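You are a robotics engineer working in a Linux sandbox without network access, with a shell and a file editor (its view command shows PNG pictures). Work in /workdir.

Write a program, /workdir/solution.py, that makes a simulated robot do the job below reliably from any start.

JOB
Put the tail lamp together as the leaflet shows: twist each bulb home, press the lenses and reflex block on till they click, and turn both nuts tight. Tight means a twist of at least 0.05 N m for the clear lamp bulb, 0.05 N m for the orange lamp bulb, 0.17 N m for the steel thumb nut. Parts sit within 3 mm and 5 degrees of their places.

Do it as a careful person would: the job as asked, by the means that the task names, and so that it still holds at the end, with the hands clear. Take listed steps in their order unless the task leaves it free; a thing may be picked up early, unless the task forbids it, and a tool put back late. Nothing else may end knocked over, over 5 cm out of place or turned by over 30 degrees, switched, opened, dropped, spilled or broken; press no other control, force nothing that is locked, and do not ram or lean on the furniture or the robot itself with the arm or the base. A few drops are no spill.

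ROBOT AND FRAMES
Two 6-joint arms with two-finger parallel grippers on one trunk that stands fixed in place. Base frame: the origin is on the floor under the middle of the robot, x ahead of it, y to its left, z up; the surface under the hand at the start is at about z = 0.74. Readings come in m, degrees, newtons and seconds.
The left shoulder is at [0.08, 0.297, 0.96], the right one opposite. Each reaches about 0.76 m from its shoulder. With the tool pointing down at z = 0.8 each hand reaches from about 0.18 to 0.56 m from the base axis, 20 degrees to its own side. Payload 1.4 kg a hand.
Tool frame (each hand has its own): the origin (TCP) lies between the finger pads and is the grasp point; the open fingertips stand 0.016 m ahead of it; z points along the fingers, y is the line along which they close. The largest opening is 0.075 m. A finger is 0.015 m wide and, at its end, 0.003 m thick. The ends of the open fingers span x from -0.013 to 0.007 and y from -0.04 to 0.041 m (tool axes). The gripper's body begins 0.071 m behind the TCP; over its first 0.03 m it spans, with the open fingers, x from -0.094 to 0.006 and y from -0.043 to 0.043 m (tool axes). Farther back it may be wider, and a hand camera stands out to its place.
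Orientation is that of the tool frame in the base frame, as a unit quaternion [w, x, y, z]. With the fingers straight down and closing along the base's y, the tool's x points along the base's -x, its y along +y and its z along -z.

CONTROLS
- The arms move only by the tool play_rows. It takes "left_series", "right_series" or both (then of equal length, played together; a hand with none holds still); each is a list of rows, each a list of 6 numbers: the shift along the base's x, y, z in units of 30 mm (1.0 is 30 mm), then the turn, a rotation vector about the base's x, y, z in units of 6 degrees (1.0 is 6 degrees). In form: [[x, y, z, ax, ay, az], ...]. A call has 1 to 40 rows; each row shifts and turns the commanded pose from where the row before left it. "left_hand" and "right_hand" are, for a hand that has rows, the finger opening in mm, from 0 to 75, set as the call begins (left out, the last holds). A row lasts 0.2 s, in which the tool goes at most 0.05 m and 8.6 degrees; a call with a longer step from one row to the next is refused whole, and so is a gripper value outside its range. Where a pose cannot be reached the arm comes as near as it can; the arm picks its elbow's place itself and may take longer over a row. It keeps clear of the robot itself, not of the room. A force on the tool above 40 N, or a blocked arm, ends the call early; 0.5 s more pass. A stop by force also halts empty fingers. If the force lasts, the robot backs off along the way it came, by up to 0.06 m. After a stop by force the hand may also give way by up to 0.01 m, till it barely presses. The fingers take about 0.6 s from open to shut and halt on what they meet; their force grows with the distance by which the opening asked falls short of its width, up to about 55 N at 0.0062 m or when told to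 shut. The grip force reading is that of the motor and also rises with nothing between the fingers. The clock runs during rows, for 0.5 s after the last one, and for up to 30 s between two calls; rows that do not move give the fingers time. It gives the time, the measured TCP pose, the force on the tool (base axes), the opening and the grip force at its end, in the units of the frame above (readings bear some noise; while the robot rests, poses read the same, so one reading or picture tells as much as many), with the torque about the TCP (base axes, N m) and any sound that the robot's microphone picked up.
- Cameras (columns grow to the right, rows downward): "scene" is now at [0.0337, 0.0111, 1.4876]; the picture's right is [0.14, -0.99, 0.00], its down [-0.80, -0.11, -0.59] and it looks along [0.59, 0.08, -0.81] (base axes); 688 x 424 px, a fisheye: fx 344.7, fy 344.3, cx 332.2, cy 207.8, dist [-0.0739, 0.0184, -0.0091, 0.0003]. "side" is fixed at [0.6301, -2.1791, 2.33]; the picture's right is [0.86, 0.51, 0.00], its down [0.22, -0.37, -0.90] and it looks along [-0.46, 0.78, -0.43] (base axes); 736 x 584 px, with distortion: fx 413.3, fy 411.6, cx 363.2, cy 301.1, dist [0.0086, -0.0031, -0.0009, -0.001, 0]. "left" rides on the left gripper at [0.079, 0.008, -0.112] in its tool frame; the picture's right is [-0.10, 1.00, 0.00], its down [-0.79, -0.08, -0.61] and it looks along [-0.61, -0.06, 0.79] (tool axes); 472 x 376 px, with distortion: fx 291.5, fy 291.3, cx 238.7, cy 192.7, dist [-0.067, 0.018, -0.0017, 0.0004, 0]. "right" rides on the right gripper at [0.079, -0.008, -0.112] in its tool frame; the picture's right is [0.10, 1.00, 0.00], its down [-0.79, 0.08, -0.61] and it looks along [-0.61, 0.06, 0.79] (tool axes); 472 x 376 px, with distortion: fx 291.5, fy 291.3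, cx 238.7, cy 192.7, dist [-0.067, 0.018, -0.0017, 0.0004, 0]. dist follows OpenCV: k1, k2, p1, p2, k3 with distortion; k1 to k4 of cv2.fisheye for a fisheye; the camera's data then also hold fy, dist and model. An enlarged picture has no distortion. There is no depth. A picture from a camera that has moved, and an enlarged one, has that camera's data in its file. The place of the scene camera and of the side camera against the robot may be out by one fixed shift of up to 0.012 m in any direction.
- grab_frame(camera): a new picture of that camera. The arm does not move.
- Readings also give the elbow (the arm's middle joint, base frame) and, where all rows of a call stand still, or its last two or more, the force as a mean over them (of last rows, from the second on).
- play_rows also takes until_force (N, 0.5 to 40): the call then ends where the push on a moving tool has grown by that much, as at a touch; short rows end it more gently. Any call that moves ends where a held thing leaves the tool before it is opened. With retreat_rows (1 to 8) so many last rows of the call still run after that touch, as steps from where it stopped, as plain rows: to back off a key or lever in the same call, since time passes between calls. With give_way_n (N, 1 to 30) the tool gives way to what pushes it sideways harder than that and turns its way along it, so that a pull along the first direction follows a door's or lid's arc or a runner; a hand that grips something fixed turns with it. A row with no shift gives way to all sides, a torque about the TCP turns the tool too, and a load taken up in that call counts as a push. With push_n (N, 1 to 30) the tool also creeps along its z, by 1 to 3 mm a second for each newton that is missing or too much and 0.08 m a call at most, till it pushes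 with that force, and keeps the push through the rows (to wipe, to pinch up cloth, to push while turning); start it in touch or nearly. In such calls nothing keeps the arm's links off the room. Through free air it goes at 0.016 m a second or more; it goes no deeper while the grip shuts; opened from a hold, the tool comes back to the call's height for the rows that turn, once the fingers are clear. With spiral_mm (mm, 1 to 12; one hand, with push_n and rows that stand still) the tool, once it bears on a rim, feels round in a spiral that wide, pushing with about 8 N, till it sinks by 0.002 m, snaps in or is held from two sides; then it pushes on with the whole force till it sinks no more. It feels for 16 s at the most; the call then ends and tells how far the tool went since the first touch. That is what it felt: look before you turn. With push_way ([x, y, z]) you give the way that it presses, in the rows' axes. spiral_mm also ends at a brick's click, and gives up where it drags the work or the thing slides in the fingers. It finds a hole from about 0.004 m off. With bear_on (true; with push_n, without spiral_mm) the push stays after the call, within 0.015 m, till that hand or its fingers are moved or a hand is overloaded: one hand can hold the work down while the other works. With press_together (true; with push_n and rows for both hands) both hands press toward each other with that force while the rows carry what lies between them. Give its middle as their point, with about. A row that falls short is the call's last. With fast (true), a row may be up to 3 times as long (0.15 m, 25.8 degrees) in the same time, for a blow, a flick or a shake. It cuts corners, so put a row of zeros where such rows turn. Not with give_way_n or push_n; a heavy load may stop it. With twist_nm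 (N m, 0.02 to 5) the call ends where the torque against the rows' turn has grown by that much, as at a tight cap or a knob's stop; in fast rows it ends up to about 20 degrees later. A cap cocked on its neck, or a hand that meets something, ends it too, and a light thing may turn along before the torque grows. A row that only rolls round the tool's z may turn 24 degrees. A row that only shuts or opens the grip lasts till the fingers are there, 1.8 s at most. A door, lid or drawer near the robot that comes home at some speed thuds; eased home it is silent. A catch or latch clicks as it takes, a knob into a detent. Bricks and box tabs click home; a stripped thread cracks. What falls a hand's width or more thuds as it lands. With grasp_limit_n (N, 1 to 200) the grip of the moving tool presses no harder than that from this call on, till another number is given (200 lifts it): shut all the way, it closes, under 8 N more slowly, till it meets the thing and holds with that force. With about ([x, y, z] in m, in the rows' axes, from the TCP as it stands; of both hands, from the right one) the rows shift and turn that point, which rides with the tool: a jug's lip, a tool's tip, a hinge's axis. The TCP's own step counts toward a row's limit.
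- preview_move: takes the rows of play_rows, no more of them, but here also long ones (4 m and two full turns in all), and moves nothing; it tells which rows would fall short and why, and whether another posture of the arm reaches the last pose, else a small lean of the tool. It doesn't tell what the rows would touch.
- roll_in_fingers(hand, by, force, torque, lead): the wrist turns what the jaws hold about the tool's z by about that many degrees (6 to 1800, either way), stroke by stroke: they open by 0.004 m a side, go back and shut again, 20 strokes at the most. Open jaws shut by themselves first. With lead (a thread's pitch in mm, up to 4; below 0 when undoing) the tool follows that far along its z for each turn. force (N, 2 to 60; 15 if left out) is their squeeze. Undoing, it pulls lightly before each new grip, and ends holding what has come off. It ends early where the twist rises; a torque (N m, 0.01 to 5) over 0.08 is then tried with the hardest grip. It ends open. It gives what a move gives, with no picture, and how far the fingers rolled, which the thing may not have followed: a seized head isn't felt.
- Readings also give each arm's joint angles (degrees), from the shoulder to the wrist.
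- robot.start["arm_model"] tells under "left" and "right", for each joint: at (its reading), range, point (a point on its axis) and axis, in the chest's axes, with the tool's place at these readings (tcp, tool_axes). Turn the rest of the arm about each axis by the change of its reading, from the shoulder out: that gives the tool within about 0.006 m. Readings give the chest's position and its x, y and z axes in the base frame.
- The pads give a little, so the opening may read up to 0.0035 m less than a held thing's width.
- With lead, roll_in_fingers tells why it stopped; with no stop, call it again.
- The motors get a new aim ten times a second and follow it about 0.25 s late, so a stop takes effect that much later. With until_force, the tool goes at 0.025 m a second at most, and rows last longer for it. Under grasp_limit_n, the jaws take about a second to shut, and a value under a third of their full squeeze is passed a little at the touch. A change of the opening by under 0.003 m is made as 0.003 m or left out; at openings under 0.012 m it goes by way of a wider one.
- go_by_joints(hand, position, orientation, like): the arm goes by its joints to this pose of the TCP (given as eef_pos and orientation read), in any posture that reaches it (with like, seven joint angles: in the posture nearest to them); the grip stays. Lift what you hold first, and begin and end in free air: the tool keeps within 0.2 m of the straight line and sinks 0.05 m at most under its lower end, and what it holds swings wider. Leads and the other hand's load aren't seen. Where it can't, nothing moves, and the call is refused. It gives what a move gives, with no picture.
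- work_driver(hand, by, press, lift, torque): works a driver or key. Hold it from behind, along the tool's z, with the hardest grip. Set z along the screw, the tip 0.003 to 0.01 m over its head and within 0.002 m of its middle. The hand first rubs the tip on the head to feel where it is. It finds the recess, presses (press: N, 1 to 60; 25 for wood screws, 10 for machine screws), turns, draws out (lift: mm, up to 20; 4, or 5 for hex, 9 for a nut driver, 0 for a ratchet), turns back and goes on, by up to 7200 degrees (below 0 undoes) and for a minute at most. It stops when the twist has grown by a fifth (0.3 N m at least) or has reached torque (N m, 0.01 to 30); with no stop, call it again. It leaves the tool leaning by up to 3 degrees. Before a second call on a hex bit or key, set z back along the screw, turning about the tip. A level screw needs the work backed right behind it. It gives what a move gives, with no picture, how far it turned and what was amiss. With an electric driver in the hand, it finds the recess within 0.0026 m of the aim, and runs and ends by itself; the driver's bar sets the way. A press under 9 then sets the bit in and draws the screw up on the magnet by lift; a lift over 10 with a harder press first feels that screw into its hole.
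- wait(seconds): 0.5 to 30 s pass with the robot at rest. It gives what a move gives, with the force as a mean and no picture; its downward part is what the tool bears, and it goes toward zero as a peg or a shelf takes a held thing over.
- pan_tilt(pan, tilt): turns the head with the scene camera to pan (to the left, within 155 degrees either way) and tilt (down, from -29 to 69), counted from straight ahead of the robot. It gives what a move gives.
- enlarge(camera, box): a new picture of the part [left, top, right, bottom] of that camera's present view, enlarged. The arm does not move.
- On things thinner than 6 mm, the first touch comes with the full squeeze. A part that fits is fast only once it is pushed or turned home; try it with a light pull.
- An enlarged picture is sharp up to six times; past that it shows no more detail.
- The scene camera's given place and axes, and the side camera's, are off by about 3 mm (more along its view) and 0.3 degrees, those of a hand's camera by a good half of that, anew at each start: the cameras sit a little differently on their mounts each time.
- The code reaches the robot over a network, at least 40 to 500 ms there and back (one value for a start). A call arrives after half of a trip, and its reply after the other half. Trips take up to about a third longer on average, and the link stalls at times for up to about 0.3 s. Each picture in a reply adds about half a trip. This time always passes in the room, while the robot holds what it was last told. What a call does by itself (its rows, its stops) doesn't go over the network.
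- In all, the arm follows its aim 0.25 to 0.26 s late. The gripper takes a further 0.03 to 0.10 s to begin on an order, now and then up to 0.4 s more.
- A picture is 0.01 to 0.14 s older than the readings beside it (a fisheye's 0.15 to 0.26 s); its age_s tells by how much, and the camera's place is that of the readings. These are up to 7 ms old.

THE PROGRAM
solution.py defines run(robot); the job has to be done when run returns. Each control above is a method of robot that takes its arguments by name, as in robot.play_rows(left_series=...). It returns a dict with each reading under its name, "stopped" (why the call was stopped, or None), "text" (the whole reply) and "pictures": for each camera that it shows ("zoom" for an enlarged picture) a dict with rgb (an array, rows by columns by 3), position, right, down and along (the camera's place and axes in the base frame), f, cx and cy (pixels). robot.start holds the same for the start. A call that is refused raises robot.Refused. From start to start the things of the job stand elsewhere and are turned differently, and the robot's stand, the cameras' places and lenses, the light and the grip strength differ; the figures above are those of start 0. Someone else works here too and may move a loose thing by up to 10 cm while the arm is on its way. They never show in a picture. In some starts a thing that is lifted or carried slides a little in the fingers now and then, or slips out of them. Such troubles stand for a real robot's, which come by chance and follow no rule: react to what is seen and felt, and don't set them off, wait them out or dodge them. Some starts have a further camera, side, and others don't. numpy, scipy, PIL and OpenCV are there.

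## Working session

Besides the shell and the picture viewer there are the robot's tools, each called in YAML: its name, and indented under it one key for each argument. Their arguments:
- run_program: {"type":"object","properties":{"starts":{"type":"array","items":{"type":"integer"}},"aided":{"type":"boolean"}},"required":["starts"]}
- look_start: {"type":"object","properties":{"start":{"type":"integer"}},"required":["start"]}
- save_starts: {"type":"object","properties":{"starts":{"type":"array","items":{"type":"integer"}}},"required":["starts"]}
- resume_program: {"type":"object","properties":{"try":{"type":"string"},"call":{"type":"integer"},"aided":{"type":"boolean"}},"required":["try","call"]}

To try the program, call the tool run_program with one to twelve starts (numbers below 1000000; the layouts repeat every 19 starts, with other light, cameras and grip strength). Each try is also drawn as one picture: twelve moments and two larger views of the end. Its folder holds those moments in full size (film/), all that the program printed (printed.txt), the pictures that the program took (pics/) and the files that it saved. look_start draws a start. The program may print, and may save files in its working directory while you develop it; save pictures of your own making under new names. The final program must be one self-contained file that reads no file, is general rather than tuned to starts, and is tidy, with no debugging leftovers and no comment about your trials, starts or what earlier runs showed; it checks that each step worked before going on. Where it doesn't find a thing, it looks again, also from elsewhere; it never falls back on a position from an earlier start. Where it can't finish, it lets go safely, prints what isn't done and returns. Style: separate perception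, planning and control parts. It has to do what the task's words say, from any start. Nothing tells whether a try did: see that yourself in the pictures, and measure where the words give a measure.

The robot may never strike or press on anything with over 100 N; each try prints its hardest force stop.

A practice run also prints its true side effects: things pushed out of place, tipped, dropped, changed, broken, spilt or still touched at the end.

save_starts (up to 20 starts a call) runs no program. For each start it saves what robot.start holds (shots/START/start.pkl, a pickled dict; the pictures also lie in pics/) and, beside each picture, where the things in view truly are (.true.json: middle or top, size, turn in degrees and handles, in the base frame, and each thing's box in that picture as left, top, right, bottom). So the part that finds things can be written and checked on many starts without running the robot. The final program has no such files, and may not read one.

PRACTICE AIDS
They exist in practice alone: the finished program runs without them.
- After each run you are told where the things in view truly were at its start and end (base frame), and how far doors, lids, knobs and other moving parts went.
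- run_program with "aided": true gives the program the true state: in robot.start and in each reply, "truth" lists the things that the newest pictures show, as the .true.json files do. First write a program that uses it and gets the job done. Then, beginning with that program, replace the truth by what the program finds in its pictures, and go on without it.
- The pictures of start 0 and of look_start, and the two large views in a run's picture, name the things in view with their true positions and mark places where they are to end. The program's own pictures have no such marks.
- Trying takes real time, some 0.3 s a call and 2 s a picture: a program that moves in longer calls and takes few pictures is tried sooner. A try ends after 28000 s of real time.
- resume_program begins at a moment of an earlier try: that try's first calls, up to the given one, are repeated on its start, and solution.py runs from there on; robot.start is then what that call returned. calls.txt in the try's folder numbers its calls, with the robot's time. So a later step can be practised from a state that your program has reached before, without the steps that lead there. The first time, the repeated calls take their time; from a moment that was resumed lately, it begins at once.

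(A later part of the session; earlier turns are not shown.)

```bash
cd /workdir; cat src/g_plan.py
```

```text
# =============================================================================
# Planning: grasps, the way of a part to its seat, and the arm's paths
# =============================================================================

WIDEST = 0.075
GAPS = ((15 * MM, 0.0), (8 * MM, 0.8))      # how much wider than a part the fingers open, and the cost of that
SNUG_GAPS = ((5 * MM, 1.6), (3.2 * MM, 3.2))  # enough for letting go
HOP_COST, BLIND_COST = 3.0, 5.0
# Where to leave a toppled nut on its way: a hand can turn it by 80 degrees, and it falls the rest.
RIGHTING_LIES = [(tilt, range(0, 360, 30)) for tilt in (10, 90, 100)]
PLATE_SHIFTS = ((20 * MM, 0), (37 * MM, 0), (110 * MM, 22), (220 * MM, 26))      # to put it nearer, and the cost


@dataclass(eq=False)
class Grasp:
    """A way to hold a part: the tool's poses in the part's frame, all alike by the part's symmetry."""
    tools: np.ndarray
    width: float
    cost: float = 0.0
    seats: bool = True      # whether the part can be seated while so held


def leaning(point, bearing, lean, pad=(0, 0, 0)):
    """The tool, leant from the vertical towards a bearing, with a spot of its pads at a point."""
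    return pose(point, turn(EZ * bearing) @ turn(-EY * lean) @ DOWN) @ pose(np.negative(pad))


def fingertips_at(point, bearing, lean):
    """The tool with its lowest corner as high as a point and the end of its pads right above that."""
    lowest = max(9 * np.cos(lean) + x * np.sin(lean) for x in (-3, 7.5)) * MM
    return leaning(np.add(point, EZ * lowest), bearing, lean, PAD)


@functools.cache
def grasps_of(kind):
    def around(tool, cants=(0,)):
        return np.vstack([spins(kind) @ turned(tool, np.cross(tool[:3, 1], EZ) * cant * DEG) for cant in cants])

    leans = np.arange(-20, 51, 5) * DEG
    if kind == "bulb":
        lying, glass = inverse(resting(SHAPES[kind], turn(EY * BULB_TILT * DEG))), EZ * GLASS_MIDDLE * MM
        across = [Grasp(around(leaning(glass, 0, lean, PAD)), 25 * MM, seats=abs(lean) < 1)
                  for lean in np.r_[-130:-50:10, -50:51:5, 60:131:10] * DEG]
        askew = [Grasp(around(pose(glass, lying[:3, :3]) @ leaning(0, bearing * DEG, lean, PAD)), 25 * MM, 3.0, False)
                 for bearing in (-20, 20, -160, 160) for lean in leans[::2]]
        endwise = [Grasp(around(lying @ fingertips_at(EZ * (TABLE + 3 * MM), bearing * DEG, lean)), 48 * MM, 1.5, False)
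                   for bearing in (-90, 90) for lean in leans[::2]]
        return across + askew + endwise
    if kind == "reflector":
        return [Grasp(around(leaning(EZ * 18 * MM, 0, lean, PAD)), 49.5 * MM) for lean in np.arange(-35, 51, 5) * DEG]
    if kind == "nut":
        lying = inverse(resting(SHAPES[kind], turn(EY * np.pi / 2)))
        righting = [Grasp(around(leaning(EZ * height * MM, 0, lean * DEG, PAD + EZ * 4 * MM)), 21 * MM, cost, False)
                    for height, cost, some in ((10.5, 3.0, range(-135, 136, 10)), (6.0, 4.0, (-135, 145)))
                    for lean in some]
        endwise = [Grasp(around(lying @ fingertips_at(EZ * (TABLE + 2 * MM), bearing * DEG, lean)), 16 * MM, 3.0, False)
                   for bearing in (-90, 90) for lean in leans[1::2]]
        return [Grasp(around(fingertips_at(EZ * 3 * MM, 0, lean)), 21 * MM) for lean in leans] + righting + endwise
    if kind == "lens":
        return [Grasp(around(fingertips_at(np.array([-back, 0, height]) * MM, 0, lean)), 57.6 * MM, cost, not back)
                for back, height, cost in ((0, 36, 0.0), (0, 45, 0.5), (0, 51.5, 4.0), (18, 44, 1.0), (24, 48, 3.0))
                for lean in np.r_[-20:66:5, 68] * DEG]
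    if kind == "block":
        return [Grasp(around(fingertips_at(EZ * 11 * MM, bearing * DEG, lean), (0, -4, 4)), width * MM)
                for bearing, width in ((0, 57.6), (90, 23.6)) for lean in leans]
    if kind == "plate":
        return [Grasp(around(fingertips_at(np.array([BAYS[2], 0, 21]) * MM, bearing * DEG, lean)), 20.2 * MM)
                for bearing in range(0, 360, 15) for lean in leans]
    return [Grasp(around(fingertips_at(np.array([x, -side * back, 2]) * MM, side * 90 * DEG, lean)),
                  width * MM, back / 25, seats=x > 150)
            for x, width in ((161.3, 42.9), (-162.3, 40.9)) for side in (-1, 1) for back in (0, 18) for lean in leans]


def reach_cost(arm, tools, least_room=1 * DEG):
    """How awkward each pose is for an arm that comes down to it from above; infinite out of reach."""
    raised = tools.copy()
    raised[..., 2, 3] += 0.07
    joints, room = arm.solve(tools)
    room = np.minimum(room, arm.solve(raised)[1])
    slant = np.arccos(np.clip(-tools[..., 2, 2], -1, 1))
    cost = (3 * np.exp(-np.maximum(room, 0) / (4 * DEG)) + (slant / (45 * DEG)) ** 2
            + 0.3 * (joints[..., 5] / (90 * DEG)) ** 2)
    return np.where(room > least_room, cost, np.inf)


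def lies_free(bench, terrain, thing, places, level=-1):
    """For each of some poses, whether a part so placed is on the table and keeps a level of margin to all else."""
    places, edges = np.reshape(places, (-1, 4, 4)), ConvexHull(bench.table).equations
    skin = np.vstack(skin_of(thing.shape, 14))
    points = (skin @ places[:, :3, :3].transpose(0, 2, 1) + places[:, None, :3, 3]) * [1, 1, 0] + EZ * (TABLE + MM / 2)
    free = (terrain.headroom(points, level) > 0).all(1)
    free[free] = (points[free][..., :2] @ edges[:, :2].T + edges[:, 2] < -0.03).all((1, 2))
    return free


def free_places(bench, thing):
    """Poses on bare table in which a part could be put down on its way."""
    terrain, places = Terrain(bench, [thing]), []
    spots = list(itertools.product(np.arange(0.24, 0.68, 0.04), np.arange(-0.7, 0.7, 0.04), [0]))
    for tilt, headings in RIGHTING_LIES if thing.kind == "nut" and thing.frame[2, 2] < 0.9 else LIES[thing.kind][:1]:
        for rotation in turns_of(tilt, sorted({angle // 15 * 15 for angle in headings})):
            frames = np.tile(resting(thing.shape, rotation), (len(spots), 1, 1))
            frames[:, :3, 3] += spots
            places += list(frames[lies_free(bench, terrain, thing, frames)])
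    return places


@dataclass
class Hop:
    """One pick and one placement: into a seat, or (with no seat) onto the table."""
    cost: float
    thing: Thing
    arm: "Arm"
    grasp: Grasp
    take: np.ndarray        # the tool in the part's frame as it is picked up
    opening: float
    seat: Seat
    place: np.ndarray
    leave: np.ndarray       # the tool in the frame of the place


class Router:
    """Finds the cheapest chain of hops that brings a part into one of some seats, or to one of some places.

    A stop is a place of the part, a hold is an arm with a grasp. Room for the hand is looked
    at only for the stops that a cheapest chain would use."""

    def __init__(self, bench, arms, thing, shunned, seats=(), places=(), ignored=()):
        self.thing, self.terrain = thing, Terrain(bench, [thing, *ignored])
        self.holds = [(arm, grasp) for arm in arms for grasp in grasps_of(thing.kind)]
        stops = [(seat, bench.place_of(seat)) for seat in seats]
        stops += [(None, place) for place in itertools.compress(places, lies_free(bench, self.terrain, thing, places))]
        self.goals = list(range(1, len(stops) + 1))
        stops += [(seat, bench.place_of(seat)) for seat in bench.free_holes() if thing.kind == "bulb"]
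        stops += [(None, place) for place in free_places(bench, thing)]
        self.seats = [None] + [seat for seat, _ in stops]
        self.places = np.array([thing.frame] + [place for _, place in stops])
        self.costs = np.stack([self._reach(arm, grasp) for arm, grasp in self.holds], axis=1)
        self.costs[np.outer(list(map(bool, self.seats)), [not grasp.seats for _, grasp in self.holds])] = np.inf
        self.shunned, self.details = shunned, {}

    def _reach(self, arm, grasp):
        rows = np.einsum("pi,tij->ptj", self.places[:, 2, :3], grasp.tools[:, :3, :3])
        stops, ways = np.nonzero((np.abs(rows[..., 1]) < 0.2) & (rows[..., 2] < -0.35))
        costs = np.full(rows.shape[:2], np.inf)
        tools = self.places[stops] @ grasp.tools[ways]
        costs[stops, ways] = np.where(clears_table(tools, grasp.width, arm.mirror), reach_cost(arm, tools), np.inf)
        return costs.min(1) + grasp.cost

    def _examine(self, stop):
        """Replaces the hopeful costs at a stop by the true ones."""
        self.details[stop] = {}
        for index in np.flatnonzero(np.isfinite(self.costs[stop])):
            arm, grasp = self.holds[index]
            tools = self.places[stop] @ grasp.tools
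            reach = (reach_cost(arm, tools) + grasp.cost + 8 * np.abs(tools[:, 2, 1])
                     + self.terrain.blindness(tools) * (BLIND_COST if self.seats[stop] else 1.0))
            for tool in self.shunned:
                reach += 2 * (np.abs(tools - tool).max((1, 2)) < 0.25)
            ways = np.flatnonzero(np.isfinite(reach) & (np.abs(tools[:, 2, 1]) < 0.2))
            options = [(np.inf, 0, 0)]
            seated = stop in self.goals and bool(self.seats[stop])
            tools[:, 2, 3] += 2 * MM * seated
            for gap, price in SNUG_GAPS if seated else GAPS:
                opening = min(grasp.width + gap, WIDEST)
                costs = reach[ways] + price + self.terrain.crowding(tools[ways], opening, arm.mirror)
                options += zip(costs, ways, itertools.repeat(opening))
            self.costs[stop, index], *self.details[stop][index] = min(options)

    def _cheapest_chain(self):
        """Cost, stops and first hold of the cheapest chain by the costs known so far."""
        remaining = np.full(len(self.places), np.inf)
        remaining[self.goals] = 0
        for _ in range(4):
            leaving = self.costs + remaining[:, None]
            taking = self.costs + leaving.min(0) + HOP_COST
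            remaining = np.minimum(remaining, taking.min(1))
        stops = [0]
        while stops[-1] not in self.goals and np.isfinite(remaining[0]):
            stops.append(leaving[:, taking[stops[-1]].argmin()].argmin())
        return remaining[0], stops, taking[0].argmin()

    def first_hop(self, limit=np.inf):
        """The first hop of the cheapest chain, or None if none costs less than the limit."""
        while True:
            cost, self.chain, index = self._cheapest_chain()
            if cost >= limit:
                return None
            fresh = [stop for stop in self.chain if stop not in self.details]
            if not fresh:
                break
            for stop in fresh:
                self._examine(stop)
        stop, (arm, grasp) = self.chain[1], self.holds[index]
        (take, opening), (leave, _) = self.details[0][index], self.details[stop][index]
        return Hop(cost, self.thing, arm, grasp, grasp.tools[take], opening,
                   self.seats[stop], self.places[stop], grasp.tools[leave])


class Planner:
    """Decides which thing to move next, and how."""

    def __init__(self, bench, arms):
        self.bench, self.arms = bench, arms
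        self.shunned = []       # poses of the tool in which something went amiss

    def _route(self, thing, limit=np.inf, **goals):
        return Router(self.bench, self.arms, thing, self.shunned, **goals).first_hop(limit)

    def next_move(self, seats):
        """A hop or a drag that leads towards filling one of these seats, or None."""
        wanted = {thing: [seat for seat in seats if (seat.kind, seat.colour) == (thing.kind, thing.colour)]
                  for thing in self.bench.parts}
        parts, move = [thing for thing in wanted if wanted[thing]], None
        for thing in parts:
            move = self._route(thing, move.cost if move else np.inf, seats=wanted[thing]) or move
        for thing in parts:
            move = move or self._make_room(thing, seats=wanted[thing]) or plan_drag(self.bench, self.arms, thing)
        return move

    def _make_room(self, thing, **goals):
        """A hop that takes another loose part out of a thing's way."""
        others = [other for other in self.bench.parts if other is not thing and other.kind != "rim"]
        hop = self._route(thing, ignored=others, **goals)
        if hop is None:
            return None
        hand = hand_skin(hop.opening, hop.arm.mirror)[0]
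        needed = np.vstack([carry(thing.frame @ hop.take, hand), carry(hop.place @ hop.leave, hand),
                            carry(hop.place, np.vstack(skin_of(thing.shape, 14)))])

        def gap(other):
            return np.linalg.norm(needed - other.middle, axis=1).min() - other.shape.radius

        for other in sorted((other for other in others if gap(other) < 10 * MM), key=gap):
            places = [place for place in free_places(self.bench, other) if gap(other.at(place)) > 45 * MM]
            if clearing := self._route(other, places=places):
                return clearing
        return None

    def _late_holds(self):
        """For each seat of the later steps: the tool's poses on the plate that clear the earlier parts, with costs."""
        model, holds = Bench(), []
        model.things = [self.bench.plate]
        for seat in model.seats:
            if seat.kind not in ("reflector", "bulb"):
                terrain, place = Terrain(model), model.place_of(seat, seat.levels.release + 2 * MM)
                grasps = [grasp for grasp in grasps_of(seat.kind) if grasp.seats]
                tools = np.vstack([inverse(model.plate.frame) @ place @ grasp.tools for grasp in grasps])
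                costs = np.hstack([grasp.cost + terrain.crowding(place @ grasp.tools, grasp.width + 4 * MM, 1)
                                   for grasp in grasps])
                holds.append((tools[np.isfinite(costs)], costs[np.isfinite(costs)]))
            model.things.append(Thing(seat.kind, SHAPES[seat.kind], model.place_of(seat, seat.levels.home)))
        return holds

    def _awkwardness(self, plates):
        """For each pose of the plate, how hard the arms find it to reach the seats of the later steps."""
        return sum(np.min([reach_cost(arm, plates[:, None] @ tools) + costs for arm in self.arms], (0, 2), initial=40)
                   for tools, costs in self._late_holds)

    def _plate_places(self):
        """The best poses for the plate close to where it was found."""
        bench, plate = self.bench, self.bench.plate
        steps = list(itertools.product(PLATE_SHIFTS, range(0, 360, 15), (0, -4, 4, -10, 10, -16, 16)))
        places = np.array([plate.frame] + [shifted(turned(plate.frame, EZ * angle * DEG), turn(EZ * way * DEG) @ EX * length)
                                           for (length, _), way, angle in steps])
        small = [thing for thing in bench.things if thing.kind not in ("rack", "rim")]
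        free = np.r_[True, lies_free(bench, Terrain(bench, small), PLATE_ROOM, places[1:], 3)]
        costs = self._awkwardness(places[free]) + np.array([0] + [step[0][1] for step in steps])[free]
        return places[free][costs < costs.min() + 1]

    def prepare(self):
        """A hop that leads towards having the bare plate a little nearer, if its seats are out of easy reach."""
        plate = self.bench.plate
        if self.bench.fitted:
            return None
        now, *better = self._awkwardness(np.array([plate.frame, *self._plate_places]))
        if now < min(better) + 8 and lies_free(self.bench, Terrain(self.bench, [plate]), plate, plate.frame, 0)[0]:
            return None
        return self._route(plate, places=self._plate_places) or self._make_room(plate, places=self._plate_places)


@dataclass
class Drag:
    """A pull with one tip of the open fingers, hooked over a part that is too far away to be gripped."""
    cost: float
    thing: Thing
    arm: "Arm"
    take: np.ndarray        # the tool in the part's frame
    spot: np.ndarray
    pull: np.ndarray


def plan_drag(bench, arms, thing):
    """The best way to draw a part nearer. The hand is canted for it, as it reaches farthest so."""
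    terrain, drags = Terrain(bench, [thing]), []
    postures = np.array(list(itertools.product((0, -8, 8), range(54, 73, 2), (-90, -70, -50, -40, 40, 50, 70, 90))))
    spots = FINGERTIP - np.outer(np.sign(postures[:, 2]), EY) * (WIDEST / 2 + 2.5 * MM)
    for arm, body in itertools.product(arms, thing.shape.solids[-2 if thing.kind == "rim" else -1:]):
        middle = np.r_[carry(thing.frame, body.middle)[:2], thing.corners[:, 2].max()]
        way = (middle - arm.kinematics.root) * [1, 1, 0]
        if np.linalg.norm(way) < 0.6 or middle[1] * arm.mirror < -0.1:
            continue
        point = middle + unit(way) * (body.extent(unit(way) @ thing.frame[:3, :3]) + 3 * MM)
        tools = np.array([leaning(point, np.arctan2(way[1], way[0]) + aside, lean)
                          @ pose(rotation=turn(EZ * roll)) @ pose(-spot)
                          for (aside, lean, roll), spot in zip(postures * DEG, spots)])
        slope = -tools[:, 2, 2] - FINGER_TAPER * np.abs(tools[:, 2, 1])
        for angle in (0, -25, 25):
            costs = reach_cost(arm, tools) - 60 * slope
            crowding = terrain.crowding(tools, WIDEST, arm.mirror)
            for length in np.arange(15, 61, 15) * MM:
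                pull = -turn(EZ * angle * DEG) @ unit(way) * length
                if not lies_free(bench, terrain, thing, shifted(thing.frame, pull), 1)[0]:
                    break
                crowding = np.maximum(crowding, terrain.crowding(pose(pull) @ tools, WIDEST, arm.mirror))
                best = (costs + crowding).argmin()
                drags.append(Drag(costs[best] + crowding[best] + 150 * pull @ unit(way), thing, arm,
                                  inverse(thing.frame) @ tools[best], spots[best], pull))
    return min((drag for drag in drags if np.isfinite(drag.cost)), key=lambda drag: drag.cost, default=None)


def plan_leave(bench, arm, places):
    """How best to leave the held part at one of some places: the part's pose there and the opening, or None."""
    terrain, options = Terrain(bench, [arm.held]), []
    frames = (np.reshape(places, (-1, 1, 4, 4)) @ spins(arm.held.kind)).reshape(-1, 4, 4)
    tools = frames @ inverse(arm.grip)
    reach = (reach_cost(arm, tools, 0.0) + 8 * np.abs(tools[:, 2, 1]) + BLIND_COST * terrain.blindness(tools)
             + 5 * np.linalg.norm(tools[:, :3, 3] - arm.tool[:3, 3], axis=1))
    best = np.argsort(reach)[:min(np.isfinite(reach).sum(), 150)]
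    if not len(best):
        return None
    tools[:, 2, 3] += 2 * MM
    for gap, price in GAPS + SNUG_GAPS:
        opening = min(arm.opening + gap, WIDEST)
        costs = reach[best] + price + np.minimum(terrain.crowding(tools[best], opening, arm.mirror), 20 + gap / MM)
        options.append((costs.min(), frames[best[costs.argmin()]], opening))
    return min(options, key=lambda option: option[0])[1:]


def plan_path(bench, arm, goal, opening):
    """Poses that lead the hand up, over everything and down to a goal, no higher than need be."""
    terrain, start = Terrain(bench, [arm.held]), arm.tool
    skin = laden_skin(arm, opening)
    for height in min(start[2, 3], goal[2, 3]) + np.arange(0, 0.2, 0.012):
        first, last = (arm.nearest_joints(shifted(end, EZ * max(height - end[2, 3], 0))) for end in (start, goal))
        rows = int(np.linalg.norm((last - first) / (np.array([4, 4, 6, 8, 8, 8]) * DEG))) + 1
        tools = np.array([arm.forward(joints) for joints in np.linspace(first, last, 4 * rows + 1)])
        points = skin @ tools[:, :3, :3].transpose(0, 2, 1) + tools[:, None, :3, 3]
        if terrain.headroom(points, -1).min() > 6 * MM and points[..., 2].min() > TABLE + 20 * MM:
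            return [*straight(start, tools[0], 15 * MM), *tools[::4], *straight(tools[-1], goal, 12 * MM)]
    return None


@dataclass
class Stroke:
    """A clockwise turn of the hand about an upright axis, from one bearing to a lower one."""
    cost: float
    arm: "Arm"
    opening: float
    lean: float
    start: float
    end: float


def twisting_tool(thing, bearing, lean):
    if thing.kind == "bulb":
        return leaning(thing.position + EZ * GLASS_MIDDLE * MM, bearing, lean, PAD)
    return fingertips_at(thing.position + EZ * 3 * MM, bearing, lean)


def plan_stroke(bench, arms, thing, opening, wanted):
    """The best stroke for twisting a seated part; it need not be longer than wanted."""
    terrain, step = Terrain(bench, [thing]), 4 * DEG
    bearings, strokes = np.arange(-np.pi, np.pi, step), []
    for arm, lean in itertools.product(arms, np.arange(0, 46, 5) * DEG):
        tools = np.array([twisting_tool(thing, bearing, lean) for bearing in bearings])
        reach = reach_cost(arm, tools)
        tools[:, 2, 3] += 3 * MM
        costs = reach + terrain.crowding(tools, opening, arm.mirror)
        for count in range(6, int(wanted / step) + 2):
            worst = ndimage.maximum_filter1d(costs, count, mode="constant", cval=np.inf, origin=-(count // 2))
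            first = worst.argmin()
            cost = worst[first] + 3 * wanted / ((count - 1) * step) + abs(lean - 14 * DEG)
            strokes.append(Stroke(cost, arm, opening, lean, bearings[first] + (count - 1) * step, bearings[first]))
    return min((stroke for stroke in strokes if np.isfinite(stroke.cost)), key=lambda s: s.cost, default=None)


def plan_press(bench, arms, thing, point):
    """The arm and pose for pressing down on a point of a part with shut fingers."""
    terrain, options = Terrain(bench, [thing]), []
    tools = np.array([leaning(point, bearing * DEG, lean * DEG, FINGERTIP)
                      for bearing in range(-120, 121, 10) for lean in range(5, 46, 5)])
    for arm in arms:
        lever = np.linalg.norm((tools[:, :3, :3] @ [0.044, 0, 0.25])[:, :2], axis=1)
        costs = reach_cost(arm, tools) + terrain.crowding(tools, 0.0, arm.mirror) + 20 * lever
        options.append((costs.min(), arm, tools[costs.argmin()]))
    cost, arm, tool = min(options, key=lambda option: option[0])
    return (arm, tool) if np.isfinite(cost) else None
```

```bash
cd /workdir; cat src/f_bench.py src/c_parts.py
```

```text
# =============================================================================
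# Planning: what is where, and what goes where
# =============================================================================


@dataclass(frozen=True)
class Levels:
    """Heights of a part's foot on its way into a seat."""
    entry: float        # where it is lined up, above all that stands around
    mouths: tuple       # where it can catch
    release: float      # where the hand lets go
    rest: float         # where it then lies
    home: float         # where it is once it is fast

    @staticmethod
    def of(entry, mouths, release, rest, home):
        return Levels(entry * MM, tuple(mouth * MM for mouth in mouths), release * MM, rest * MM, home * MM)


LEVELS = {"reflector": Levels.of(56, [SOCKET_TOP + 1.5], *[REFLECTOR_FOOT] * 3),
          "bulb": Levels.of(56, [SOCKET_TOP], BULB_FOOT, BULB_FOOT, BULB_FOOT - 2),
          "lens": Levels.of(80, [REFLECTOR_FOOT + 23, BOSS_TOP + 1.2], PLATE_TOP + 1.5, PLATE_TOP + 1.5, PLATE_TOP),
          "block": Levels.of(62, [BOSS_TOP + 1.2], PLATE_TOP + 1.5, PLATE_TOP + 1.5, PLATE_TOP),
          "rim": Levels.of(90, [PLATE_TOP + 58], PLATE_TOP + 29, PLATE_TOP, PLATE_TOP),
          "nut": Levels.of(60, [STUD_TOP + 1.3], STUD_TOP - 6, STUD_TOP - 6, PLATE_TOP + RIM_TOP + 0.5)}


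@dataclass(eq=False)
class Seat:
    """A part's place on the plate or in the rack."""
    name: str
    kind: str
    colour: str
    x: float
    levels: Levels
    base: str = "plate"
    thing: Thing = None
    fast: bool = False
    clicked: bool = False


def lamp_steps():
    """The leaflet's steps in their order; the seats of one step may be filled in any order."""
    def seats(kind, places):
        return [Seat(f"{name} {kind}", kind, colour, x * MM, LEVELS[kind]) for name, x, colour in places]

    def bays(*colours):
        return [place for place in zip(("STOP", "TURN", "BACK", "TAIL"), BAYS, colours) if place[2]]

    return [seats("reflector", bays(*["grey"] * 4)),
            seats("bulb", bays(None, "orange", None, None)),
            seats("bulb", bays("clear", None, "clear", "clear")),
            seats("lens", bays(None, "orange", "clear", None)),     # inner ones first, for the fingers' sake
            seats("lens", bays("red", None, None, "red")),
            seats("block", [("reflex", BLOCK_BAY, "red")]),
            seats("rim", [("lamp", 0, "grey")]),
            seats("nut", zip(("left", "right"), STUDS, ["grey"] * 2))]


def rack_seats():
    levels = Levels.of(35, [RACK_TOP], *[RACK_FLOOR] * 3)
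    return [Seat("rack's hole", "bulb", "any", x * MM, levels, "rack") for x in RACK_HOLES]


class Bench:
    """All that is known about the table and the things on it."""

    def __init__(self):
        self.things = []
        self.table = self.leaflet = None        # outlines on the table's plane
        self.hazards = []                       # spots around which something may stand unseen
        self.steps = lamp_steps()

    @property
    def seats(self):
        return [seat for step in self.steps for seat in step]

    def first(self, kind):
        return next((thing for thing in self.things if thing.kind == kind), None)

    @property
    def plate(self):
        return self.first("plate")

    @property
    def fitted(self):
        return [seat.thing for seat in self.seats if seat.thing]

    @property
    def lamp(self):
        return [self.plate] + self.fitted if self.plate else []

    @property
    def loose(self):
        return [thing for thing in self.things if thing not in self.lamp]

    @property
    def parts(self):
        """The parts that are still to be fitted."""
        return [thing for thing in self.loose if thing.kind != "rack"]

    @property
    def groups(self):
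        """The things, gathered into those that move together."""
        return [self.lamp] * bool(self.plate) + [[thing] for thing in self.loose]

    def missing(self):
        wanted = list(INVENTORY)
        for thing in self.things:
            wanted.remove((thing.kind, thing.colour))
        return wanted

    def place_of(self, seat, height=None):
        """The pose of a part in a seat, by default at the height at which it is let go."""
        return self.first(seat.base).frame @ pose((seat.x, 0, seat.levels.release if height is None else height))

    def free_holes(self):
        return [seat for seat in rack_seats() if self.first("rack")
                and all(np.linalg.norm(thing.position - self.place_of(seat)[:3, 3]) > 12 * MM for thing in self.things)]

    def forget(self, thing):
        self.things.remove(thing)
        self.hazards.append(thing.middle)
        for seat in self.seats:
            if seat.thing is thing:
                seat.thing, seat.fast, seat.clicked = None, False, False


class Terrain:
    """How high things stand on each square millimetre, drawn with several margins around them."""

    LOW, SIZE = np.array([-0.45, -1.0]), np.array([1550, 2000])
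    MARGINS = (0, 2, 4, 7, 11)

    def __init__(self, bench, without=()):
        blocks = [] if bench.leaflet is None else [(240, bench.leaflet)]
        for thing in [CHEST, *bench.things, *(HAZARD.at(pose((*spot[:2], TABLE))) for spot in bench.hazards)]:
            if thing not in without:
                bodies = [carry(thing.frame, solid.corners) for solid in thing.shape.solids]
                blocks += [((corners[:, 2].max() - TABLE) / MM, corners[:, :2]) for corners in bodies]
        self.heights = np.zeros((len(self.MARGINS), *self.SIZE), np.uint8)
        for top, corners in sorted(blocks, key=lambda block: block[0]):
            outline = cv2.convexHull(np.round((corners - self.LOW)[:, ::-1] / MM * 16).astype(np.int32))
            for layer, margin in zip(self.heights, self.MARGINS):
                cv2.fillConvexPoly(layer, outline, round(top + margin), shift=4)
                if margin:
                    cv2.polylines(layer, [outline], True, round(top + margin), 2 * margin, shift=4)

    def headroom(self, points, levels):
        """How far each point lies above the things, with the margin of its level."""
        cells = np.clip(((points[..., :2] - self.LOW) / MM + 0.5).astype(np.int32), 0, self.SIZE - 1)
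        return points[..., 2] - TABLE - self.heights[levels, cells[..., 0], cells[..., 1]] * MM

    def crowding(self, tools, opening, mirror):
        """For each pose of the hand: 0 where it has plenty of room, up to infinity where it touches."""
        skin, levels = hand_skin(opening, mirror)
        points = skin @ tools[:, :3, :3].transpose(0, 2, 1) + tools[:, None, :3, 3]
        cost = np.where(clears_table(tools, opening, mirror), 0.0, np.inf)
        for extra, price in enumerate((np.inf, 1.5, 0.7)):
            cost[(self.headroom(points, levels + extra) < 0).any(1)] += price
        return cost

    def blindness(self, tools):
        """For each pose of the hand, how badly its camera sees the fingertips: hidden, level or from behind the chest."""
        sight = np.linspace([64, 0, -86], [21, 0, -14], 12) * MM @ tools[:, :3, :3].transpose(0, 2, 1)
        hidden = (self.headroom(sight + tools[:, None, :3, 3], 2) < 0).any(1)
        behind = ramp(sight[:, 0, 0] + tools[:, 0, 3], 0.19, 0.15)
        return np.maximum(hidden, 0.3 * ramp(sight[:, 0, 2], 25 * MM, 8 * MM)) + 4 * behind


@functools.cache
def skin_of(shape, *spacings):
    """Points on each solid of a shape; the last spacing holds for all further solids."""
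    return [solid.surface(spacings[min(index, len(spacings) - 1)] * MM) for index, solid in enumerate(shape.solids)]


def hand_skin(opening, mirror):
    """Points on the hand in tool axes, and the level of margin that each needs."""
    groups = [(points + EY * side * opening / 2, int(index > 1)) for side in (-1, 1)
              for index, points in enumerate(skin_of(FINGERS[side], 4, 5, 9, 14))]
    groups += [(points, 2) for points in skin_of(PALM, 22, 40) + skin_of(BOOMS[mirror], 12, 9)]
    return (np.vstack([points for points, _ in groups]),
            np.concatenate([np.full(len(points), level) for points, level in groups]))


def laden_skin(arm, opening):
    """Points on a hand and on what it holds, in tool axes."""
    load = [carry(arm.grip, points) for points in skin_of(arm.held.shape, 14)] if arm.held else []
    return np.vstack([hand_skin(opening, arm.mirror)[0], *load])


def depth_in_chest(points):
    """How far some points have to move forward to be clear of the shelf that bears the arms."""
    x, y, z = points.T
    return np.clip(np.min([0.172 - x, 0.45 - np.abs(y), 2 * (0.885 - z), 2 * (z - 0.78)], axis=0).max(), 0, 0.03)


def clears_table(tools, opening, mirror):
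    """For each pose of the hand, whether all of it keeps its margin above the table."""
    skin, levels = hand_skin(opening, mirror)
    outer = ConvexHull(skin).vertices
    return (tools[:, 2, :3] @ skin[outer].T + tools[:, 2, 3:] > TABLE + (1 + 2.5 * levels[outer]) * MM).all(1)
# The lamp, in millimetres. The plate's x runs from the STOP bay to the reflex block.
BAYS = (-112.0, -48.0, 16.0, 80.0)      # STOP, TURN, BACK, TAIL
BLOCK_BAY = 127.0
STUDS = (-168.3, 168.3)
PLATE_TOP, BOSS_TOP, SOCKET_TOP, STUD_TOP = 11.6, 16.8, 32.1, 37.0
REFLECTOR_FOOT, BULB_FOOT = 17.6, 20.0
RIM_TOP = 11.5
GLASS_MIDDLE = 34.3
BULB_TILT = 80      # degrees from upright, as a bulb lies on the table
RACK_HOLES, RACK_FLOOR, RACK_TOP = (-66.0, -22.0, 22.0, 66.0), 4.0, 13.3

# Spots of the fingers in tool axes: where they hold a part, and where they press on one.
PAD = np.array([-1.0, 0, 7.0]) * MM
FINGERTIP = np.array([4.0, 0, 16.0]) * MM
FINGER_TAPER = 0.27


def plate_shape():
    shape = Shape()
    shape.block(0, 183.0, 38.75, 4.0, PLATE_TOP, fillet=1.0, foot=0.2)
    shape.rectangle(0, 183.7, 39.5, 0, upward=-1.0, weight=0.4)
    shape.solids = [Solid(box_corners((-183, 183), (-38.75, 38.75), (0, PLATE_TOP)))]
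    for x in BAYS:
        shape.block(x, 26.1, 26.1, PLATE_TOP, BOSS_TOP, fillet=1.0, foot=1.0)
        shape.lathe(x, [(10.1, BOSS_TOP), (10.1, SOCKET_TOP)], weight=0.4)
        shape.ring(x, 10.1, SOCKET_TOP, fillet=0.3, weight=0.6)
        shape.ring(x, 7.7, SOCKET_TOP, outward=-1.0, fillet=0.3, weight=1.5)
    shape.block(BLOCK_BAY, 9.15, 26.1, PLATE_TOP, BOSS_TOP, fillet=1.0, foot=1.0)
    for x in STUDS:
        shape.lathe(x, [(2.4, PLATE_TOP), (2.4, STUD_TOP)], weight=0.5)
    return shape


def rim_shape():
    shape = Shape()
    shape.rectangle(0, 182.8, 38.75, RIM_TOP, fillet=0.7, trim=6)
    shape.rectangle(0, 182.8, 38.75, 0, upward=-1.0, weight=0.4, trim=6)
    windows = [(x, 29.9) for x in BAYS] + [(BLOCK_BAY, 12.9)]
    for x, half in windows:
        shape.rectangle(x, half, 29.9, RIM_TOP, outward=-1.0, fillet=0.7)
        shape.rectangle(x, half, 29.9, 0, outward=-1.0, upward=-1.0, weight=0.4)
    for x in STUDS:
        shape.ring(x, 3.4, RIM_TOP, outward=-1.0)
    ends = [-183] + [x + side * half for x, half in windows for side in (-1, 1)] + [183]
    shape.solids += [Solid(box_corners(x, (-39, 39), (0, RIM_TOP))) for x in zip(ends[::2], ends[1::2])]
    shape.solids += [Solid(box_corners((-183, 183), (30 * side, 39 * side), (0, RIM_TOP))) for side in (-1, 1)]
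    return shape


def reflector_shape():
    shape = Shape()
    shape.ring(0, 24.75, 22.6)
    shape.ring(0, 23.45, 22.6, outward=0, weight=0.5)
    shape.ring(0, 10.7, 6.1, outward=0, weight=1.5)
    shape.ring(0, 24.75, 13.6, upward=-1.0)
    shape.ring(0, 13.85, 4.8, upward=-1.0, weight=0.5)
    shape.ring(0, 13.85, -0.35, upward=-1.0)
    shape.lathe(0, [(13.85, 0), (13.85, 4.8)])
    shape.solids.append(Solid(round_corners([(13.85, 4.8), (24.9, 13.6), (24.9, 22.6)], count=16), open_top=True))
    return shape


def bulb_shape():
    shape = Shape()
    shape.lathe(0, [(7.35, 0), (7.35, 17.8)])
    shape.ring(0, 7.35, 0, upward=-1.0, fillet=0.8)
    shape.ring(0, 7.35, 17.8)
    neck = [(7.35, 17.8), (11.45, 28.8)]
    shape.lathe(0, neck)
    shape.dome(GLASS_MIDDLE, 12.5, 13.6, 28.8)
    dome = [(12.5 * np.cos(a), GLASS_MIDDLE + 13.6 * np.sin(a)) for a in np.linspace(0, 1.5, 5)]
    shape.solids[-1] = Solid(round_corners(neck + dome), glass=True)
    return shape


def nut_shape():
    """A knurled head on a narrower collar."""
    shape = Shape()
    shape.ring(0, 10.4, 16.0)
    shape.ring(0, 3.95, 16.0, outward=0, weight=2.0)
    shape.ring(0, 10.4, 5.0, upward=-1.0, weight=0.6)
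    shape.ring(0, 7.35, 0, upward=-1.0, weight=0.6)
    shape.ring(0, 3.95, 0, outward=0, upward=-1.0, weight=2.0)
    shape.lathe(0, [(7.35, 0), (7.35, 5.0)], weight=0.3)
    shape.lathe(0, [(10.4, 5.0), (10.4, 16.0)], weight=0.3)
    return shape


def box_shape(half_x, half_y, top):
    shape = Shape()
    shape.block(0, half_x, half_y, 0, top, fillet=1.0)
    return shape


def rack_shape():
    shape = Shape()
    shape.block(0, 85.0, 14.7, 0, RACK_TOP)
    for x in RACK_HOLES:
        shape.ring(x, 8.15, RACK_TOP, outward=-1.0, weight=1.5)
    shape.solids += [Solid(box_corners((85 * side, 95 * side), (-15, 15), (0, 4))) for side in (-1, 1)]
    return shape


def bare_shape(*bodies):
    shape = Shape()
    shape.solids += [Solid(corners) for corners in bodies]
    return shape


def finger_shape(side):
    """A finger in tool axes, with its pad at y = 0."""
    cuts = [(16, -4, 3), (6, -14, 5.5), (-9, -30, 9.5), (-37, -60, 18.5), (-57, -96, 25), (-71, -96, 25)]
    return bare_shape(*([corner for z, x, y in pair for corner in box_corners((x, 6.5), (0, side * y), (z,))]
                        for pair in zip(cuts, cuts[1:])))


def open_fingers_shape():
    """The outline of the wide open fingers, as their own camera sees it."""
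    shape = bare_shape(box_corners((-45, -44), (-60, 60), (-37, -36)))
    cuts = [(14, -5.6, 3.1), (8, -11.1, 4.2), (0, -17.7, 5.6), (-10, -23.7, 7.3), (-22, -31.5, 12.1), (-37, -42.1, 18.5)]
    for side, pair in itertools.product((-1, 1), zip(cuts, cuts[1:])):
        shape.line(*[(x, side * 37.5, z) for z, x, _ in pair], -side * EY, EZ, trim=0.5)
        shape.line(*[(6.5, side * (37.5 + y), z) for z, _, y in pair], EX, EZ, trim=0.5)
    return shape


def palm_shape():
    return bare_shape(box_corners((-98, 7), (-46, 46), (-95, -60)), round_corners([(31, -95), (36, -200)], -44))


def boom_shape(mirror):
    """The hand's camera on its boom."""
    camera = carry(pose((87, 8 * mirror, -122), turn(-EY * 37.5 * DEG)), box_corners(*[(-12, 12)] * 3))
    return bare_shape(box_corners((-20, 80), (8 * mirror - 7, 8 * mirror + 7), (-128, -116)), camera)


SHAPES = {"plate": plate_shape(), "rim": rim_shape(), "rack": rack_shape(), "reflector": reflector_shape(),
          "bulb": bulb_shape(), "nut": nut_shape(), "lens": box_shape(28.8, 28.8, 57.7),
          "block": box_shape(11.8, 28.8, 26.0)}
SYMMETRY = {"plate": 1, "rim": 1, "block": 2, "lens": 4, "reflector": 36, "bulb": 36, "nut": 36}
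FINGERS = {side: finger_shape(side) for side in (-1, 1)}
OPEN_FINGERS = open_fingers_shape()
PALM = palm_shape()
CHEST = Thing("chest", bare_shape(box_corners((-200, 170), (-430, 430), (0, 130))), pose(EZ * TABLE))
HAZARD = Thing("hazard", bare_shape(round_corners([(140, 0), (140, 60)])), np.eye(4))
PLATE_ROOM = Thing("room", bare_shape(box_corners((-198, 198), (-54, 54), (0, 1))), np.eye(4))
BOOMS = {mirror: boom_shape(mirror) for mirror in (-1, 1)}


def resting(shape, rotation, place=(0, 0)):
    """The pose of a shape so turned that lies on the table with its middle over a place."""
    middle, lowest = rotation @ shape.middle, (shape.corners @ rotation[2]).min()
    return pose((place[0] - middle[0], place[1] - middle[1], TABLE - lowest), rotation)


def spins(kind):
    """The turns about its own axis that leave a part as it was."""
    return np.array([pose(rotation=turn(EZ * 2 * np.pi * step / SYMMETRY[kind])) for step in range(SYMMETRY[kind])])
```

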